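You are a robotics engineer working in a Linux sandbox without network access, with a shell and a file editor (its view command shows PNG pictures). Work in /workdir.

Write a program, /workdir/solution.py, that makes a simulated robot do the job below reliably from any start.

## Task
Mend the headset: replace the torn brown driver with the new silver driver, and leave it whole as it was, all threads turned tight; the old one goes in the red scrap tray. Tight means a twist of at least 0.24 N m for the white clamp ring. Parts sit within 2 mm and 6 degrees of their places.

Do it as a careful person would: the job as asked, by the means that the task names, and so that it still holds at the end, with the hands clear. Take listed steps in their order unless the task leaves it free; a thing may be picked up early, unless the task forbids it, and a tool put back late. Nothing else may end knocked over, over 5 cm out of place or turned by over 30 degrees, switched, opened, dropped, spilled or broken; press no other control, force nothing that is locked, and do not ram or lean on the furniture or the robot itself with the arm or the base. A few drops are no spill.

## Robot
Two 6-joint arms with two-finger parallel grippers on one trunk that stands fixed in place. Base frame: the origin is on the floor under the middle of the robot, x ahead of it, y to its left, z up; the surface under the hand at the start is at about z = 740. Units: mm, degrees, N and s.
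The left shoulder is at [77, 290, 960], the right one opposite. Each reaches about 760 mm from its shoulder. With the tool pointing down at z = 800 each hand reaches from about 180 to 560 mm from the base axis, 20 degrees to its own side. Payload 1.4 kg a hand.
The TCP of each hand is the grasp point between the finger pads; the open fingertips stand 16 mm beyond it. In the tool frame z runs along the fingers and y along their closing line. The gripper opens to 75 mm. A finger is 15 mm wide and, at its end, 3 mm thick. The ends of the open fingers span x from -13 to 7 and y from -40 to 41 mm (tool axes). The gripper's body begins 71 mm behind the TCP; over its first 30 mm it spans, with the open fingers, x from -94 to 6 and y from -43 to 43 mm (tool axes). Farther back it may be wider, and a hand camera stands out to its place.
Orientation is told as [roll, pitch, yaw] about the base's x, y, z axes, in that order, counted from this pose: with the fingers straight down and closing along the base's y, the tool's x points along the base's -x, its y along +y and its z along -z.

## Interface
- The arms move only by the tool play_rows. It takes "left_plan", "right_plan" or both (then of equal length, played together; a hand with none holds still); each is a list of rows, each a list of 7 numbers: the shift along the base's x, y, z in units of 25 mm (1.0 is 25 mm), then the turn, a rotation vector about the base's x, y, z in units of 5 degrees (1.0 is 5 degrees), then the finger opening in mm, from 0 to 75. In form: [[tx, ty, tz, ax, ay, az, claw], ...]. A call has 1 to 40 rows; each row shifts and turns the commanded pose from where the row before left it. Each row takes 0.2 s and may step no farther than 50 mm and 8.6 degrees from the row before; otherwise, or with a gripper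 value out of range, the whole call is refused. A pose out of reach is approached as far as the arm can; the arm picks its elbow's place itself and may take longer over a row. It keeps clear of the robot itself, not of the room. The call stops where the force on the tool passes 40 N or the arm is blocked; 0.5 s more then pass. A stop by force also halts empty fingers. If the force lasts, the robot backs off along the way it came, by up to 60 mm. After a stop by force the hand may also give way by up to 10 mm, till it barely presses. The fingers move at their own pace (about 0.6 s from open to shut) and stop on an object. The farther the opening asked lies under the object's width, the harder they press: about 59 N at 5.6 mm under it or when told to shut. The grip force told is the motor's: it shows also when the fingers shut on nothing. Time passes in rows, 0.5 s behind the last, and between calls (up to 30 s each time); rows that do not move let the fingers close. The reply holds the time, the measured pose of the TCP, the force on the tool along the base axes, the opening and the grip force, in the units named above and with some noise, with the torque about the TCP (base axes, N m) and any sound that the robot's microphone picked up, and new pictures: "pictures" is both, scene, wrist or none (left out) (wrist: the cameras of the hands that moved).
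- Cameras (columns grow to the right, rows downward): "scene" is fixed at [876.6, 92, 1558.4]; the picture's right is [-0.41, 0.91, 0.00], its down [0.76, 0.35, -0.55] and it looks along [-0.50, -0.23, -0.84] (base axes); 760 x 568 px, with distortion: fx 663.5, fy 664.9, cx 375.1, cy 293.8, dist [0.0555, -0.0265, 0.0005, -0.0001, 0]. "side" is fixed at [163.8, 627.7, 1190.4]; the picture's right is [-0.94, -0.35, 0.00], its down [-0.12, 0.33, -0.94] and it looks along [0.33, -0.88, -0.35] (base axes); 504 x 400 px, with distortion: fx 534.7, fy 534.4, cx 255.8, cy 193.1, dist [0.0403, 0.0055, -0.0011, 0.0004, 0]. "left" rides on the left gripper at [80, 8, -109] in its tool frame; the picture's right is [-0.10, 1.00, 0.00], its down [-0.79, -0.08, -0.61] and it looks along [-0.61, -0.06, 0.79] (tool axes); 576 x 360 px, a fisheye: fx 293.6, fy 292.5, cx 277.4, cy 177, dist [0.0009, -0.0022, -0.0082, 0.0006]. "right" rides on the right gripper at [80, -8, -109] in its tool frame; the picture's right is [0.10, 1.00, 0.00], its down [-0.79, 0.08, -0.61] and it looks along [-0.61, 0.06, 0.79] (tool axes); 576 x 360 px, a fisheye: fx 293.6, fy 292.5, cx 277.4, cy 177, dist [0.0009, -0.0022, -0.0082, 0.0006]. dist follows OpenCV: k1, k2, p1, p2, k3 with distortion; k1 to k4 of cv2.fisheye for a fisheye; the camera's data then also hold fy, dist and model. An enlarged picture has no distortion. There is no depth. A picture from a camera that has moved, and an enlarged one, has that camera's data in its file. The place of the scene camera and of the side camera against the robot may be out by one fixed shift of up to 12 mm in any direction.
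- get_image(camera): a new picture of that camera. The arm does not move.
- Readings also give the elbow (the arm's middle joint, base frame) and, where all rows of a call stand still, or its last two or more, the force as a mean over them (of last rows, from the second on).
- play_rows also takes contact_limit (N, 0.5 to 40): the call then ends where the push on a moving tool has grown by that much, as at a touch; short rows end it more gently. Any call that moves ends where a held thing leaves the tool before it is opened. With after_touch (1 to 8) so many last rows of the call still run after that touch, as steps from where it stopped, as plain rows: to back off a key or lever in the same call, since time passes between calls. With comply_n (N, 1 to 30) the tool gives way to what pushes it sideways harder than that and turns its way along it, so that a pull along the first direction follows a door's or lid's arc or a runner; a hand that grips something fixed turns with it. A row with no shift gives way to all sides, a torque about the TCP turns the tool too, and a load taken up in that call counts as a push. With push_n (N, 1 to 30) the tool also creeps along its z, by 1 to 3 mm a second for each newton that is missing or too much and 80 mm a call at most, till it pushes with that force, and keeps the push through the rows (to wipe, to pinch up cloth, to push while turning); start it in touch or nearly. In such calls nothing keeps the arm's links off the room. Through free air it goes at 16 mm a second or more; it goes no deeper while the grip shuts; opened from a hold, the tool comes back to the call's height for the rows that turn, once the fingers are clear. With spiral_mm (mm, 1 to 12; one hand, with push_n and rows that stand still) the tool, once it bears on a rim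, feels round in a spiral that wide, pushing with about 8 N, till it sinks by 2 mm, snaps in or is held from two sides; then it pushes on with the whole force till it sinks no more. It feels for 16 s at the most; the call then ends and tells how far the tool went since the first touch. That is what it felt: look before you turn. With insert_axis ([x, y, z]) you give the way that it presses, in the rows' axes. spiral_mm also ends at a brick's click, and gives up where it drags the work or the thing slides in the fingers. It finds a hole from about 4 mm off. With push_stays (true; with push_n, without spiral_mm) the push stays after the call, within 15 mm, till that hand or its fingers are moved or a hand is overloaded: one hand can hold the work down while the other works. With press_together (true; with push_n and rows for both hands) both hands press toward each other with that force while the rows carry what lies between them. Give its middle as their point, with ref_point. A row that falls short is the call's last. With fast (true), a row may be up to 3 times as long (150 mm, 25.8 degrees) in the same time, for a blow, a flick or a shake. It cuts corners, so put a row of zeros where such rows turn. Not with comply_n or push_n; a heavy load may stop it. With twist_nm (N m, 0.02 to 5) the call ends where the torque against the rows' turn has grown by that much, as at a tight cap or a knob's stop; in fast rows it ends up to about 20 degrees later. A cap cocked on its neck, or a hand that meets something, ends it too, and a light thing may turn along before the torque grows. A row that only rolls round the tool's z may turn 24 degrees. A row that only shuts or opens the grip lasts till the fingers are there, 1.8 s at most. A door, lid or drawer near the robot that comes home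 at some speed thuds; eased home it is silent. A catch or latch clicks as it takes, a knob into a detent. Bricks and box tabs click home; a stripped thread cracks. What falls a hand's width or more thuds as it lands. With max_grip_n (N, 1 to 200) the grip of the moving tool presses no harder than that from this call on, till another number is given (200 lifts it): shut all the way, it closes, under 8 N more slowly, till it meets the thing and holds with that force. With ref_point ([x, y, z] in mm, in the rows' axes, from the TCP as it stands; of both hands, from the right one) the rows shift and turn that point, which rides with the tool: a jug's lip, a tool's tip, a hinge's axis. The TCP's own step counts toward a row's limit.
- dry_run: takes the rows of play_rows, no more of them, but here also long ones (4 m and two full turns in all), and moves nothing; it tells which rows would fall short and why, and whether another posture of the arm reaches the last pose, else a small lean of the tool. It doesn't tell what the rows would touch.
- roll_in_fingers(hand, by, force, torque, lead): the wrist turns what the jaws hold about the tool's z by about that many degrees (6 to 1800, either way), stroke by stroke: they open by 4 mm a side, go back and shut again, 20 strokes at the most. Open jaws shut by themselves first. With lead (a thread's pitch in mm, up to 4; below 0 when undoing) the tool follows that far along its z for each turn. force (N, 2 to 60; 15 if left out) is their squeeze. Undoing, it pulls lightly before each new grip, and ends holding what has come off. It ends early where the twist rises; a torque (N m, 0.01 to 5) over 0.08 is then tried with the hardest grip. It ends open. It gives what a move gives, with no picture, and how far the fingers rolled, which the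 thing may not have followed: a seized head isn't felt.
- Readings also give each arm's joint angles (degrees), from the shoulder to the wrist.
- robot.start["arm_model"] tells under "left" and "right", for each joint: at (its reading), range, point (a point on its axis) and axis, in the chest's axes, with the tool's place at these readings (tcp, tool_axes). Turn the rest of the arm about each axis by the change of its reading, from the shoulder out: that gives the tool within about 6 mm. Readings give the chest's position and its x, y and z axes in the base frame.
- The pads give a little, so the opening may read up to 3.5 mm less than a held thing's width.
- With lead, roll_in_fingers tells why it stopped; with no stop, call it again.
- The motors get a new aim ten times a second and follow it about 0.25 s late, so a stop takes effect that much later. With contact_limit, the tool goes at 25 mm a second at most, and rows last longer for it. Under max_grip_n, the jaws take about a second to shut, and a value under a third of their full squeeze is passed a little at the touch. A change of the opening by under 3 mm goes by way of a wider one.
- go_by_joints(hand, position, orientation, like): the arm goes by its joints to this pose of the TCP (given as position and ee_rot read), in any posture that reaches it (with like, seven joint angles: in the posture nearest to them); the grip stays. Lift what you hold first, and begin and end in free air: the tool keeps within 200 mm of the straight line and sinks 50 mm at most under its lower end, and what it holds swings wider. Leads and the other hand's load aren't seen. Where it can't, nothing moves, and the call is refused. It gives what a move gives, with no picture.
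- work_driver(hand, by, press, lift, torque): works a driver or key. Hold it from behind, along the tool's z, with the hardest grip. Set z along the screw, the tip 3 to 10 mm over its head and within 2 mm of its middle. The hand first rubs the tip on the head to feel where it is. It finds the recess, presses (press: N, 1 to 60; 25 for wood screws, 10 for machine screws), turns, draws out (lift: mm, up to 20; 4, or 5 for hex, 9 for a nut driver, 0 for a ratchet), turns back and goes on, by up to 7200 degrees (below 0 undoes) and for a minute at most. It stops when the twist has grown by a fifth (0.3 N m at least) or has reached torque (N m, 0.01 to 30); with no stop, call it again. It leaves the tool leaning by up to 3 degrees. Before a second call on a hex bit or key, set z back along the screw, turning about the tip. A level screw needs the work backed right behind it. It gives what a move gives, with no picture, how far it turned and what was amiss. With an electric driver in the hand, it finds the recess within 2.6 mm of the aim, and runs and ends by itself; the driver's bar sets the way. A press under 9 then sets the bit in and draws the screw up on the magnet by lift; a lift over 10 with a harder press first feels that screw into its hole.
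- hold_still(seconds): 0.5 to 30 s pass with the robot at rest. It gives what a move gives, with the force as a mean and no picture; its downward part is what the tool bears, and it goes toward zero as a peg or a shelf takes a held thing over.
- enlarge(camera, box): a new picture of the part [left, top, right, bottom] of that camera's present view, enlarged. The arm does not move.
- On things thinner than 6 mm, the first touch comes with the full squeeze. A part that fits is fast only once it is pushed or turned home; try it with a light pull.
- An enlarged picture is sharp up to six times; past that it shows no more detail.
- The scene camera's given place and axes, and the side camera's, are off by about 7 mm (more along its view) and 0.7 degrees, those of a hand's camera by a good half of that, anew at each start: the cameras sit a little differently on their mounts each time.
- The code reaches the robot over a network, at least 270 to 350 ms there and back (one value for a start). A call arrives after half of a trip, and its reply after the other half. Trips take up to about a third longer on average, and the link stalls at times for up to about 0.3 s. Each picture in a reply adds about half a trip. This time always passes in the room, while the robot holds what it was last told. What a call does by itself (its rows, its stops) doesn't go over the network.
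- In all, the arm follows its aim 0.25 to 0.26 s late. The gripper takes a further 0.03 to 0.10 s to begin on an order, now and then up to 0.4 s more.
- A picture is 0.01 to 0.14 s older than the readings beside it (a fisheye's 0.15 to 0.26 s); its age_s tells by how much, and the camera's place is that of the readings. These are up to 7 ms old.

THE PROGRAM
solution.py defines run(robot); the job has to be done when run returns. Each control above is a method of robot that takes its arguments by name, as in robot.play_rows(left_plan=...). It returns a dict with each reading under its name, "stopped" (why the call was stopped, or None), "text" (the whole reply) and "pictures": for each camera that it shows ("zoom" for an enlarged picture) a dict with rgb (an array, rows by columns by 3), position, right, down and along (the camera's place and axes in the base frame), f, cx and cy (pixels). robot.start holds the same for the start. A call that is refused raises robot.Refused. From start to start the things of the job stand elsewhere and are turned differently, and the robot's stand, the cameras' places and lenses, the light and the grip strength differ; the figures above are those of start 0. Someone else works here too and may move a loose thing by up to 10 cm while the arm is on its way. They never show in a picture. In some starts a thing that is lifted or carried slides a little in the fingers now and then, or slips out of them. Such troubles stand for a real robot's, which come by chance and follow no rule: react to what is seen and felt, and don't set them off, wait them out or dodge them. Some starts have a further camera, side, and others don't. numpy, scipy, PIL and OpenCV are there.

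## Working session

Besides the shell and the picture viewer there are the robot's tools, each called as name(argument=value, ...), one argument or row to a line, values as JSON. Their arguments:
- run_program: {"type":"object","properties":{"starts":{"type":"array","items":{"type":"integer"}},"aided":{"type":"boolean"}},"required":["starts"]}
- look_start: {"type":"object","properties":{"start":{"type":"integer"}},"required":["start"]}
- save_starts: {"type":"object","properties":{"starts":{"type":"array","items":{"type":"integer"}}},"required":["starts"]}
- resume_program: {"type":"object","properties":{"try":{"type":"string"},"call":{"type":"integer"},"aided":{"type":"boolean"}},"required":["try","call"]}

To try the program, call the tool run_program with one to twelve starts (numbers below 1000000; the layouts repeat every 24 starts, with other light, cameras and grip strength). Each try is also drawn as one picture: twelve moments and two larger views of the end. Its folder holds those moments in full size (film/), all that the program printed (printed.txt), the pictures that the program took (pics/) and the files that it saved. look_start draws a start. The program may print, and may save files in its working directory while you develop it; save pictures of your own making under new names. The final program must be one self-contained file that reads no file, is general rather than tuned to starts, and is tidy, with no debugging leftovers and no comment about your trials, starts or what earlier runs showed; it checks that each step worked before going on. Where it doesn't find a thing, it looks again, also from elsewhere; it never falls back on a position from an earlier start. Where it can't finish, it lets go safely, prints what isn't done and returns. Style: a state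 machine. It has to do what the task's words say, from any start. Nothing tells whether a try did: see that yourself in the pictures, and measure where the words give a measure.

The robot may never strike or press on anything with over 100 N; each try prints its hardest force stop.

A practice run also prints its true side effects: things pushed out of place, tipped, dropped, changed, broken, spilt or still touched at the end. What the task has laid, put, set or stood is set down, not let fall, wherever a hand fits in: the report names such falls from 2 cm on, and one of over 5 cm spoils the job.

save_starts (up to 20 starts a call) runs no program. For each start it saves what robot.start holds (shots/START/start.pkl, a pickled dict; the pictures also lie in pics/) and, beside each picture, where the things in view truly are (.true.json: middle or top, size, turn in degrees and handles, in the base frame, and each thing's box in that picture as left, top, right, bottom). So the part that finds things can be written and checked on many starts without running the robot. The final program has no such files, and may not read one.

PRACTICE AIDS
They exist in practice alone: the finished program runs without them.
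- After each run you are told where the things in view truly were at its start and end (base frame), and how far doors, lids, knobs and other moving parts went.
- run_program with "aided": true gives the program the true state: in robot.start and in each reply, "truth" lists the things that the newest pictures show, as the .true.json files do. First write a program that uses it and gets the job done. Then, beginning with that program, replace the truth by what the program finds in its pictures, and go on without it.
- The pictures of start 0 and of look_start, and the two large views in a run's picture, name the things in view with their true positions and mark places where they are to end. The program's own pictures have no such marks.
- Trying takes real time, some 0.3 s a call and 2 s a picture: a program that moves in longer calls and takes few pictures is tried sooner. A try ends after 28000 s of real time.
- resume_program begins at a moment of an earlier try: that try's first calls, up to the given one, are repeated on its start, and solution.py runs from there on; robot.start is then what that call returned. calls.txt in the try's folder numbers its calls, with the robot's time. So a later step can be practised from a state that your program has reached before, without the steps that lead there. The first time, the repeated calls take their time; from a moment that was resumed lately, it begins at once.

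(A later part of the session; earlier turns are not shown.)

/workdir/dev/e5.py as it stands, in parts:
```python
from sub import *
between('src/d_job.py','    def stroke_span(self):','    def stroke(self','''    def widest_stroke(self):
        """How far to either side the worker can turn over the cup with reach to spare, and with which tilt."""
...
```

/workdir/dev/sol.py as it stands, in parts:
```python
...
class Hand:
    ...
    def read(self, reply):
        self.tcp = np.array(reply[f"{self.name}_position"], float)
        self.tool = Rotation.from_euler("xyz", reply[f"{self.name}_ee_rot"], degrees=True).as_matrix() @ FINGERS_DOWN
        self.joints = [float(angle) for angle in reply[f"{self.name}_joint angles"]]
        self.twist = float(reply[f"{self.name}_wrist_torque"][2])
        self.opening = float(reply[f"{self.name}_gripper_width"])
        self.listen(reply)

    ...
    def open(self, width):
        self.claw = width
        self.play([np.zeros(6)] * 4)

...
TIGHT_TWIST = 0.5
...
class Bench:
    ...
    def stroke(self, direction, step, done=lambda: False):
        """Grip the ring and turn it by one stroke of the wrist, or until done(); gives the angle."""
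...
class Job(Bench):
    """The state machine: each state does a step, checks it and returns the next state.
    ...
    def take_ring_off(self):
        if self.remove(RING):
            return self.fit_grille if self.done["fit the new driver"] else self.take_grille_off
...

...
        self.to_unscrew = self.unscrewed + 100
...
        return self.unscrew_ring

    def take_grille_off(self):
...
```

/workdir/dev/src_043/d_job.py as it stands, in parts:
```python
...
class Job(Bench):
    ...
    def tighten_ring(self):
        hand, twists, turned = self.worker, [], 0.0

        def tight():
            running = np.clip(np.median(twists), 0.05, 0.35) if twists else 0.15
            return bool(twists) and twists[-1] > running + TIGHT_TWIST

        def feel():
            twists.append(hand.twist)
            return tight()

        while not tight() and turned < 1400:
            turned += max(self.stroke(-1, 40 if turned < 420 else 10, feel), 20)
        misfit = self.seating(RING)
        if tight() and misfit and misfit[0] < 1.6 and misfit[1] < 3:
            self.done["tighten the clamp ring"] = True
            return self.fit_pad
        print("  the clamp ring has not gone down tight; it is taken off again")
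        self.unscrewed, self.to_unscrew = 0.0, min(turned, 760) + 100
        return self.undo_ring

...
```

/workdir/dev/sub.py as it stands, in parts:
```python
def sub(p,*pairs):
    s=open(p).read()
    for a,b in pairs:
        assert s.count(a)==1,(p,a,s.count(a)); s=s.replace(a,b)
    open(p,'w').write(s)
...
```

```bash
cd /workdir/dev; grep -c 'def free_ring' src/d_job.py; python3 - <<'E'
from sub import *
if 'def free_ring' not in open('src/d_job.py').read():
    sub('src/d_job.py',
('''        self.to_unscrew = self.unscrewed + 100
        return self.unscrew_ring
''','''        return self.free_ring

    def free_ring(self):
        """A ring may catch at the end of its thread, so it is turned back in before it is undone further."""
        self.to_unscrew = self.unscrewed + 100
        self.unscrewed -= self.stroke(-1, 20, lambda: self.worker.twist > TIGHT_TWIST)
        return self.unscrew_ring
'''))
E
sed -i 's/ undo_ring / free_ring /' dbg.py; python3 build.py; cp sol.py sol_072.py; cp sol.py ../solution.py; cd ..; python3 -c "import solution; print('ok', solution.Job.free_ring)"; awk 'length>120' solution.py | wc -l; python3 -m pyflakes solution.py 2>/dev/null; grep -n -E 'open\(["'"'"']|pickle|dbg|sys\.' solution.py; wc -l solution.py
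```

```text
0
ok <function Job.free_ring at 0x7f1e5fb85ee0>
0
2159 solution.py
```

```bash
cd /workdir; cmp solution.py dev/sol.py && echo standalone; grep -c 'def free_ring' solution.py; ls runs | tail -4
```

```text
standalone
1
070_start224
070_start225
070_start232
071_start232
```

run_program(
  starts=[226,227,228,229,230,231,233,234,235,236,237,256],
)

```text
start 226: the program ran to its end; ended at 1272 s after 939 calls; force stops 0; side effects: none; picture: runs/072_start226/film.png
truly, at the start (base frame, mm): new silver driver middle [492.0, -159.0, 760.0], turned -33.0 degrees; copper grille middle [497.0, 145.0, 789.0], turned -90.0 degrees; white clamp ring middle [497.0, 145.0, 787.0], turned -90.0 degrees; grey ear pad middle [497.0, 145.0, 793.0], turned -90.0 degrees; torn brown driver middle [497.0, 145.0, 783.0], turned -90.0 degrees; scrap top [395.0, -165.0, 756.0], turned -90.0 degrees; red scrap tray middle [395.0, -165.0, 763.0], turned -90.0 degrees; one-ear headset middle [437.0, 147.0, 768.0], turned -90.0 degrees; teal work board middle [435.0, 115.0, 756.0], turned -90.0 degrees
truly, at the end (base frame, mm): new silver driver middle [497.0, 144.0, 783.0], turned 26.0 degrees; copper grille middle [498.0, 144.0, 789.0], turned -93.0 degrees; white clamp ring middle [497.0, 144.0, 786.0], turned -57.0 degrees; grey ear pad middle [497.0, 144.0, 793.0], turned -94.0 degrees; torn brown driver middle [398.0, -167.0, 764.0], turned -147.0 degrees; scrap top [395.0, -165.0, 756.0], turned -90.0 degrees; red scrap tray middle [395.0, -165.0, 763.0], turned -90.0 degrees; one-ear headset middle [438.0, 148.0, 768.0], turned -91.0 degrees; teal work board middle [435.0, 115.0, 756.0], turned -90.0 degrees
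get bearings
loosen pad
take pad off
unscrew ring
take ring off
take grille off
take old driver out
scrap old driver
check tray
fit new driver
fit grille
set ring on
tighten ring
fit pad
The headset is mended.

start 227: the program ran to its end; ended at 1233 s after 907 calls; force stops 0; side effects: none; picture: runs/072_start227/film.png
truly, at the start (base frame, mm): new silver driver middle [528.0, -135.0, 760.0], turned 113.0 degrees; copper grille middle [447.0, 145.0, 789.0], turned -90.0 degrees; white clamp ring middle [447.0, 145.0, 787.0], turned -90.0 degrees; grey ear pad middle [447.0, 145.0, 793.0], turned -90.0 degrees; torn brown driver middle [447.0, 145.0, 783.0], turned -90.0 degrees; scrap top [345.0, -165.0, 756.0], turned -90.0 degrees; red scrap tray middle [345.0, -165.0, 763.0], turned -90.0 degrees; one-ear headset middle [387.0, 147.0, 768.0], turned -90.0 degrees; teal work board middle [385.0, 115.0, 756.0], turned -90.0 degrees; headset leaflet middle [678.0, 164.0, 873.0], turned -90.0 degrees
truly, at the end (base frame, mm): new silver driver middle [446.0, 144.0, 783.0], turned 125.0 degrees; copper grille middle [445.0, 145.0, 789.0], turned -99.0 degrees; white clamp ring middle [446.0, 144.0, 786.0], turned -49.0 degrees; grey ear pad middle [446.0, 144.0, 793.0], turned -96.0 degrees; torn brown driver middle [348.0, -166.0, 764.0], turned -133.0 degrees; scrap top [345.0, -165.0, 756.0], turned -90.0 degrees; red scrap tray middle [345.0, -165.0, 763.0], turned -90.0 degrees; one-ear headset middle [387.0, 148.0, 768.0], turned -91.0 degrees; teal work board middle [385.0, 115.0, 756.0], turned -90.0 degrees
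get bearings
loosen pad
take pad off
unscrew ring
take ring off
take grille off
take old driver out
scrap old driver
check tray
fit new driver
fit grille
set ring on
tighten ring
fit pad
The headset is mended.

start 228: the program ran to its end; ended at 1430 s after 1070 calls; force stops 0; side effects: none; picture: runs/072_start228/film.png
truly, at the start (base frame, mm): new silver driver middle [532.0, -95.0, 760.0], turned 175.0 degrees; copper grille middle [547.0, 145.0, 789.0], turned -90.0 degrees; white clamp ring middle [547.0, 145.0, 787.0], turned -90.0 degrees; grey ear pad middle [547.0, 145.0, 793.0], turned -90.0 degrees; torn brown driver middle [547.0, 145.0, 783.0], turned -90.0 degrees; scrap top [445.0, -165.0, 756.0], turned -90.0 degrees; one-ear headset middle [487.0, 147.0, 768.0], turned -90.0 degrees; teal work board middle [485.0, 115.0, 756.0], turned -90.0 degrees; red scrap tray middle [445.0, -165.0, 763.0], turned -90.0 degrees
truly, at the end (base frame, mm): new silver driver middle [549.0, 143.0, 783.0], turned -158.0 degrees; copper grille middle [548.0, 143.0, 789.0], turned -97.0 degrees; white clamp ring middle [549.0, 143.0, 786.0], turned -31.0 degrees; grey ear pad middle [549.0, 143.0, 793.0], turned -88.0 degrees; torn brown driver middle [447.0, -166.0, 764.0], turned -140.0 degrees; scrap top [445.0, -165.0, 756.0], turned -90.0 degrees; red scrap tray middle [445.0, -165.0, 763.0], turned -90.0 degrees; one-ear headset middle [489.0, 147.0, 768.0], turned -92.0 degrees; teal work board middle [485.0, 115.0, 756.0], turned -90.0 degrees
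get bearings
loosen pad
take pad off
unscrew ring
take ring off
take grille off
take old driver out
scrap old driver
check tray
fit new driver
fit grille
set ring on
tighten ring
fit pad
The headset is mended.

start 229: the program ran to its end; ended at 1352 s after 1008 calls; force stops 0; side effects: none; picture: runs/072_start229/film.png
truly, at the start (base frame, mm): new silver driver middle [580.0, -118.0, 760.0], turned 116.0 degrees; copper grille middle [497.0, 145.0, 789.0], turned -90.0 degrees; white clamp ring middle [497.0, 145.0, 787.0], turned -90.0 degrees; grey ear pad middle [497.0, 145.0, 793.0], turned -90.0 degrees; torn brown driver middle [497.0, 145.0, 783.0], turned -90.0 degrees; scrap top [429.0, -83.0, 756.0], turned 81.0 degrees; red scrap tray middle [429.0, -83.0, 763.0], turned 81.0 degrees; teal work board middle [435.0, 115.0, 756.0], turned -90.0 degrees; one-ear headset middle [437.0, 147.0, 768.0], turned -90.0 degrees
truly, at the end (base frame, mm): new silver driver middle [496.0, 145.0, 783.0], turned 141.0 degrees; copper grille middle [495.0, 145.0, 789.0], turned -94.0 degrees; white clamp ring middle [496.0, 145.0, 786.0], turned -51.0 degrees; grey ear pad middle [496.0, 145.0, 793.0], turned -99.0 degrees; torn brown driver middle [430.0, -83.0, 764.0], turned -136.0 degrees; scrap top [429.0, -83.0, 756.0], turned 81.0 degrees; red scrap tray middle [429.0, -83.0, 763.0], turned 81.0 degrees; one-ear headset middle [437.0, 148.0, 768.0], turned -91.0 degrees; teal work board middle [435.0, 115.0, 756.0], turned -90.0 degrees
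get bearings
loosen pad
take pad off
unscrew ring
take ring off
take grille off
take old driver out
scrap old driver
check tray
fit new driver
fit grille
set ring on
tighten ring
fit pad
  setback: the ear pad no longer lies where it did
recover
fit pad
The headset is mended.

start 230: the program ran to its end; ended at 270 s after 207 calls; force stops 0; side effects: hs frame was pushed out of place; hs ring is still touched; hs pad is still touched; picture: runs/072_start230/film.png
truly, at the start (base frame, mm): new silver driver middle [598.0, -195.0, 760.0], turned -2.0 degrees; copper grille middle [547.0, 95.0, 789.0], turned -90.0 degrees; white clamp ring middle [547.0, 95.0, 787.0], turned -90.0 degrees; grey ear pad middle [547.0, 95.0, 793.0], turned -90.0 degrees; torn brown driver middle [547.0, 95.0, 783.0], turned -90.0 degrees; scrap top [445.0, -215.0, 756.0], turned -90.0 degrees; red scrap tray middle [445.0, -215.0, 763.0], turned -90.0 degrees; one-ear headset middle [487.0, 97.0, 768.0], turned -90.0 degrees; teal work board middle [485.0, 65.0, 756.0], turned -90.0 degrees
truly, at the end (base frame, mm): new silver driver middle [598.0, -195.0, 760.0], turned -2.0 degrees; copper grille middle [555.0, 284.0, 793.0], turned -68.0 degrees; white clamp ring middle [554.0, 283.0, 791.0], turned -68.0 degrees; grey ear pad middle [555.0, 284.0, 797.0], turned -66.0 degrees; torn brown driver middle [554.0, 283.0, 787.0], turned -67.0 degrees; scrap top [445.0, -215.0, 756.0], turned -90.0 degrees; one-ear headset middle [497.0, 259.0, 782.0], turned -66.0 degrees; teal work board middle [485.0, 65.0, 756.0], turned -90.0 degrees; red scrap tray middle [445.0, -215.0, 763.0], turned -90.0 degrees; headset leaflet middle [804.0, 60.0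, 873.0], turned -94.0 degrees
get bearings
loosen pad
take pad off
loosen pad
take pad off
  setback: no spot stays free for the ear pad
recover
  setback: there is no free spot within reach
recover
  setback: there is no free spot within reach
recover
  setback: there is no free spot within reach
recover
  setback: there is no free spot within reach
recover
  setback: there is no free spot within reach
recover
  setback: there is no free spot within reach
recover
  setback: there is no free spot within reach
recover
  setback: there is no free spot within reach
recover
  setback: there is no free spot within reach
recover
  setback: there is no free spot within reach
Giving up at: recover
Not done: take the torn driver out; put the torn driver in the tray; fit the new driver; fit the grille; tighten the clamp ring; fit the ear pad

start 231: the program ran to its end; ended at 1241 s after 949 calls; force stops 0; side effects: none; picture: runs/072_start231/film.png
truly, at the start (base frame, mm): new silver driver middle [506.0, -218.0, 760.0], turned 143.0 degrees; copper grille middle [497.0, 45.0, 789.0], turned -90.0 degrees; white clamp ring middle [497.0, 45.0, 787.0], turned -90.0 degrees; grey ear pad middle [497.0, 45.0, 793.0], turned -90.0 degrees; torn brown driver middle [497.0, 45.0, 783.0], turned -90.0 degrees; scrap top [395.0, -265.0, 756.0], turned -90.0 degrees; red scrap tray middle [395.0, -265.0, 763.0], turned -90.0 degrees; one-ear headset middle [437.0, 48.0, 768.0], turned -90.0 degrees; teal work board middle [435.0, 15.0, 756.0], turned -90.0 degrees
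truly, at the end (base frame, mm): new silver driver middle [497.0, 45.0, 783.0], turned 113.0 degrees; copper grille middle [496.0, 45.0, 789.0], turned -92.0 degrees; white clamp ring middle [497.0, 44.0, 786.0], turned -43.0 degrees; grey ear pad middle [497.0, 44.0, 793.0], turned -87.0 degrees; torn brown driver middle [397.0, -266.0, 764.0], turned -133.0 degrees; scrap top [395.0, -265.0, 756.0], turned -90.0 degrees; red scrap tray middle [395.0, -265.0, 763.0], turned -90.0 degrees; one-ear headset middle [437.0, 48.0, 768.0], turned -91.0 degrees; teal work board middle [435.0, 15.0, 756.0], turned -90.0 degrees
get bearings
loosen pad
take pad off
unscrew ring
take ring off
take grille off
take old driver out
scrap old driver
check tray
fit new driver
fit grille
set ring on
tighten ring
fit pad
The headset is mended.

start 233: the program ran to its end; ended at 1205 s after 903 calls; force stops 0; side effects: none; picture: runs/072_start233/film.png
truly, at the start (base frame, mm): new silver driver middle [403.0, -109.0, 760.0], turned -160.0 degrees; copper grille middle [447.0, 95.0, 789.0], turned -90.0 degrees; white clamp ring middle [447.0, 95.0, 787.0], turned -90.0 degrees; grey ear pad middle [447.0, 95.0, 793.0], turned -90.0 degrees; torn brown driver middle [447.0, 95.0, 783.0], turned -90.0 degrees; scrap top [345.0, -215.0, 756.0], turned -90.0 degrees; red scrap tray middle [345.0, -215.0, 763.0], turned -90.0 degrees; one-ear headset middle [387.0, 97.0, 768.0], turned -90.0 degrees; teal work board middle [385.0, 65.0, 756.0], turned -90.0 degrees
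truly, at the end (base frame, mm): new silver driver middle [446.0, 95.0, 783.0], turned -116.0 degrees; copper grille middle [445.0, 95.0, 789.0], turned -92.0 degrees; white clamp ring middle [446.0, 95.0, 786.0], turned -31.0 degrees; grey ear pad middle [446.0, 95.0, 793.0], turned -102.0 degrees; torn brown driver middle [347.0, -215.0, 764.0], turned -131.0 degrees; scrap top [345.0, -215.0, 756.0], turned -90.0 degrees; red scrap tray middle [345.0, -215.0, 763.0], turned -90.0 degrees; one-ear headset middle [386.0, 98.0, 768.0], turned -91.0 degrees; teal work board middle [385.0, 65.0, 756.0], turned -90.0 degrees
get bearings
loosen pad
take pad off
  setback: the left arm was stopped: stopped in row 10 (left hand): the held thing left the tool; the commanded pose is now the measured one
recover
take pad off
unscrew ring
take ring off
take grille off
take old driver out
scrap old driver
check tray
fit new driver
fit grille
set ring on
tighten ring
fit pad
The headset is mended.

start 234: the program ran to its end; ended at 1410 s after 1075 calls; force stops 0; side effects: none; picture: runs/072_start234/film.png
truly, at the start (base frame, mm): new silver driver middle [500.0, -106.0, 760.0], turned -35.0 degrees; copper grille middle [547.0, 95.0, 789.0], turned -90.0 degrees; white clamp ring middle [547.0, 95.0, 787.0], turned -90.0 degrees; grey ear pad middle [547.0, 95.0, 793.0], turned -90.0 degrees; torn brown driver middle [547.0, 95.0, 783.0], turned -90.0 degrees; scrap top [445.0, -215.0, 756.0], turned -90.0 degrees; red scrap tray middle [445.0, -215.0, 763.0], turned -90.0 degrees; one-ear headset middle [487.0, 98.0, 768.0], turned -90.0 degrees; teal work board middle [485.0, 65.0, 756.0], turned -90.0 degrees
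truly, at the end (base frame, mm): new silver driver middle [548.0, 93.0, 783.0], turned 7.0 degrees; copper grille middle [548.0, 93.0, 789.0], turned -101.0 degrees; white clamp ring middle [549.0, 93.0, 786.0], turned -66.0 degrees; grey ear pad middle [549.0, 93.0, 793.0], turned -92.0 degrees; torn brown driver middle [447.0, -216.0, 764.0], turned -132.0 degrees; scrap top [445.0, -215.0, 756.0], turned -90.0 degrees; red scrap tray middle [445.0, -215.0, 763.0], turned -90.0 degrees; one-ear headset middle [489.0, 98.0, 768.0], turned -92.0 degrees; teal work board middle [485.0, 65.0, 756.0], turned -90.0 degrees
get bearings
loosen pad
take pad off
unscrew ring
take ring off
take grille off
  setback: the fingers do not get round the grille
recover
take grille off
take old driver out
scrap old driver
check tray
fit new driver
fit grille
set ring on
tighten ring
fit pad
The headset is mended.

start 235: the program ran to its end; ended at 1432 s after 1007 calls; force stops 0; side effects: none; picture: runs/072_start235/film.png
truly, at the start (base frame, mm): new silver driver middle [506.0, -78.0, 760.0], turned 104.0 degrees; copper grille middle [497.0, 195.0, 789.0], turned -90.0 degrees; white clamp ring middle [497.0, 195.0, 787.0], turned -90.0 degrees; grey ear pad middle [497.0, 195.0, 793.0], turned -90.0 degrees; torn brown driver middle [497.0, 195.0, 783.0], turned -90.0 degrees; scrap top [395.0, -115.0, 756.0], turned -90.0 degrees; red scrap tray middle [395.0, -115.0, 763.0], turned -90.0 degrees; teal work board middle [435.0, 165.0, 756.0], turned -90.0 degrees; one-ear headset middle [437.0, 198.0, 768.0], turned -90.0 degrees
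truly, at the end (base frame, mm): new silver driver middle [496.0, 195.0, 783.0], turned 177.0 degrees; copper grille middle [495.0, 195.0, 789.0], turned -94.0 degrees; white clamp ring middle [496.0, 195.0, 786.0], turned -51.0 degrees; grey ear pad middle [496.0, 195.0, 793.0], turned -88.0 degrees; torn brown driver middle [398.0, -116.0, 764.0], turned -142.0 degrees; scrap top [395.0, -115.0, 756.0], turned -90.0 degrees; red scrap tray middle [395.0, -115.0, 763.0], turned -90.0 degrees; one-ear headset middle [436.0, 198.0, 768.0], turned -91.0 degrees; teal work board middle [435.0, 165.0, 756.0], turned -90.0 degrees
get bearings
loosen pad
take pad off
unscrew ring
take ring off
take grille off
take old driver out
scrap old driver
check tray
fit new driver
  setback: the new driver no longer lies where it did
recover
fit new driver
fit grille
set ring on
tighten ring
fit pad
The headset is mended.

start 236: the program ran to its end; ended at 1379 s after 998 calls; force stops 0; side effects: none; picture: runs/072_start236/film.png
truly, at the start (base frame, mm): new silver driver middle [486.0, -221.0, 760.0], turned -2.0 degrees; copper grille middle [447.0, 95.0, 789.0], turned -90.0 degrees; white clamp ring middle [447.0, 95.0, 787.0], turned -90.0 degrees; grey ear pad middle [447.0, 95.0, 793.0], turned -90.0 degrees; torn brown driver middle [447.0, 95.0, 783.0], turned -90.0 degrees; scrap top [345.0, -215.0, 756.0], turned -90.0 degrees; red scrap tray middle [345.0, -215.0, 763.0], turned -90.0 degrees; one-ear headset middle [387.0, 98.0, 768.0], turned -90.0 degrees; teal work board middle [385.0, 65.0, 756.0], turned -90.0 degrees
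truly, at the end (base frame, mm): new silver driver middle [447.0, 95.0, 783.0], turned 46.0 degrees; copper grille middle [447.0, 95.0, 789.0], turned -96.0 degrees; white clamp ring middle [447.0, 94.0, 786.0], turned -41.0 degrees; grey ear pad middle [447.0, 94.0, 793.0], turned -89.0 degrees; torn brown driver middle [348.0, -216.0, 764.0], turned -138.0 degrees; scrap top [345.0, -215.0, 756.0], turned -90.0 degrees; red scrap tray middle [345.0, -215.0, 763.0], turned -90.0 degrees; one-ear headset middle [388.0, 98.0, 768.0], turned -91.0 degrees; teal work board middle [385.0, 65.0, 756.0], turned -90.0 degrees
get bearings
loosen pad
take pad off
unscrew ring
take ring off
take grille off
take old driver out
scrap old driver
check tray
fit new driver
fit grille
set ring on
tighten ring
fit pad
The headset is mended.

start 237: the program ran to its end; ended at 1389 s after 953 calls; force stops 0; side effects: none; picture: runs/072_start237/film.png
truly, at the start (base frame, mm): new silver driver middle [574.0, -55.0, 760.0], turned 161.0 degrees; copper grille middle [497.0, 145.0, 789.0], turned -90.0 degrees; white clamp ring middle [497.0, 145.0, 787.0], turned -90.0 degrees; grey ear pad middle [497.0, 145.0, 793.0], turned -90.0 degrees; torn brown driver middle [497.0, 145.0, 783.0], turned -90.0 degrees; scrap top [395.0, -165.0, 756.0], turned -90.0 degrees; red scrap tray middle [395.0, -165.0, 763.0], turned -90.0 degrees; teal work board middle [435.0, 115.0, 756.0], turned -90.0 degrees; one-ear headset middle [437.0, 148.0, 768.0], turned -90.0 degrees
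truly, at the end (base frame, mm): new silver driver middle [496.0, 145.0, 783.0], turned -170.0 degrees; copper grille middle [497.0, 145.0, 789.0], turned -97.0 degrees; white clamp ring middle [497.0, 145.0, 786.0], turned -46.0 degrees; grey ear pad middle [497.0, 145.0, 793.0], turned -91.0 degrees; torn brown driver middle [398.0, -166.0, 764.0], turned -136.0 degrees; scrap top [395.0, -165.0, 756.0], turned -90.0 degrees; red scrap tray middle [395.0, -165.0, 763.0], turned -90.0 degrees; one-ear headset middle [437.0, 148.0, 768.0], turned -91.0 degrees; teal work board middle [435.0, 115.0, 756.0], turned -90.0 degrees
get bearings
loosen pad
take pad off
unscrew ring
take ring off
take grille off
take old driver out
scrap old driver
  setback: the torn driver no longer lies where it did
recover
scrap old driver
check tray
fit new driver
fit grille
set ring on
tighten ring
fit pad
The headset is mended.

start 256: the program ran to its end; ended at 1549 s after 1120 calls; force stops 0; side effects: none; picture: runs/072_start256/film.png
truly, at the start (base frame, mm): new silver driver middle [636.0, -190.0, 760.0], turned 117.0 degrees; copper grille middle [547.0, 95.0, 789.0], turned -90.0 degrees; white clamp ring middle [547.0, 95.0, 787.0], turned -90.0 degrees; grey ear pad middle [547.0, 95.0, 793.0], turned -90.0 degrees; torn brown driver middle [547.0, 95.0, 783.0], turned -90.0 degrees; scrap top [472.0, -158.0, 756.0], turned 10.0 degrees; red scrap tray middle [472.0, -158.0, 763.0], turned 10.0 degrees; one-ear headset middle [487.0, 98.0, 768.0], turned -90.0 degrees; teal work board middle [485.0, 65.0, 756.0], turned -90.0 degrees
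truly, at the end (base frame, mm): new silver driver middle [549.0, 93.0, 783.0], turned 140.0 degrees; copper grille middle [548.0, 93.0, 789.0], turned -98.0 degrees; white clamp ring middle [549.0, 93.0, 786.0], turned 0.0 degrees; grey ear pad middle [549.0, 93.0, 793.0], turned -92.0 degrees; torn brown driver middle [472.0, -159.0, 764.0], turned -123.0 degrees; scrap top [472.0, -158.0, 756.0], turned 10.0 degrees; red scrap tray middle [472.0, -158.0, 763.0], turned 10.0 degrees; one-ear headset middle [489.0, 97.0, 768.0], turned -92.0 degrees; teal work board middle [485.0, 65.0, 756.0], turned -90.0 degrees
get bearings
loosen pad
take pad off
unscrew ring
take ring off
take grille off
take old driver out
scrap old driver
check tray
fit new driver
fit grille
set ring on
tighten ring
fit pad
The headset is mended.
```

View /workdir/runs/072_start230/film.png

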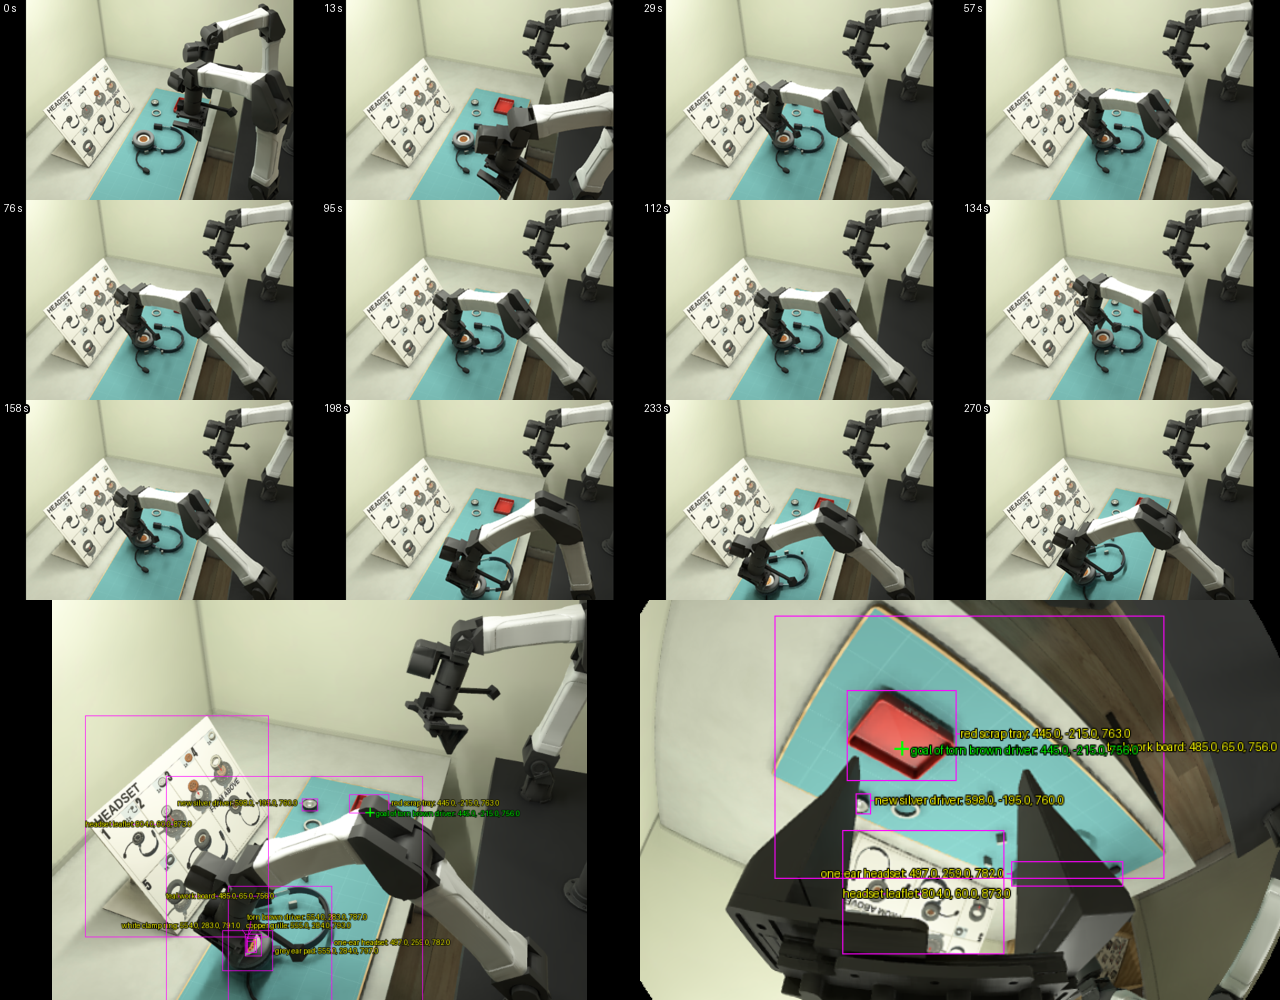

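```bash
cd /workdir; cmp solution.py runs/072_start256/solution.py && echo "solution.py is the tested file"
```

```text
solution.py is the tested file
```

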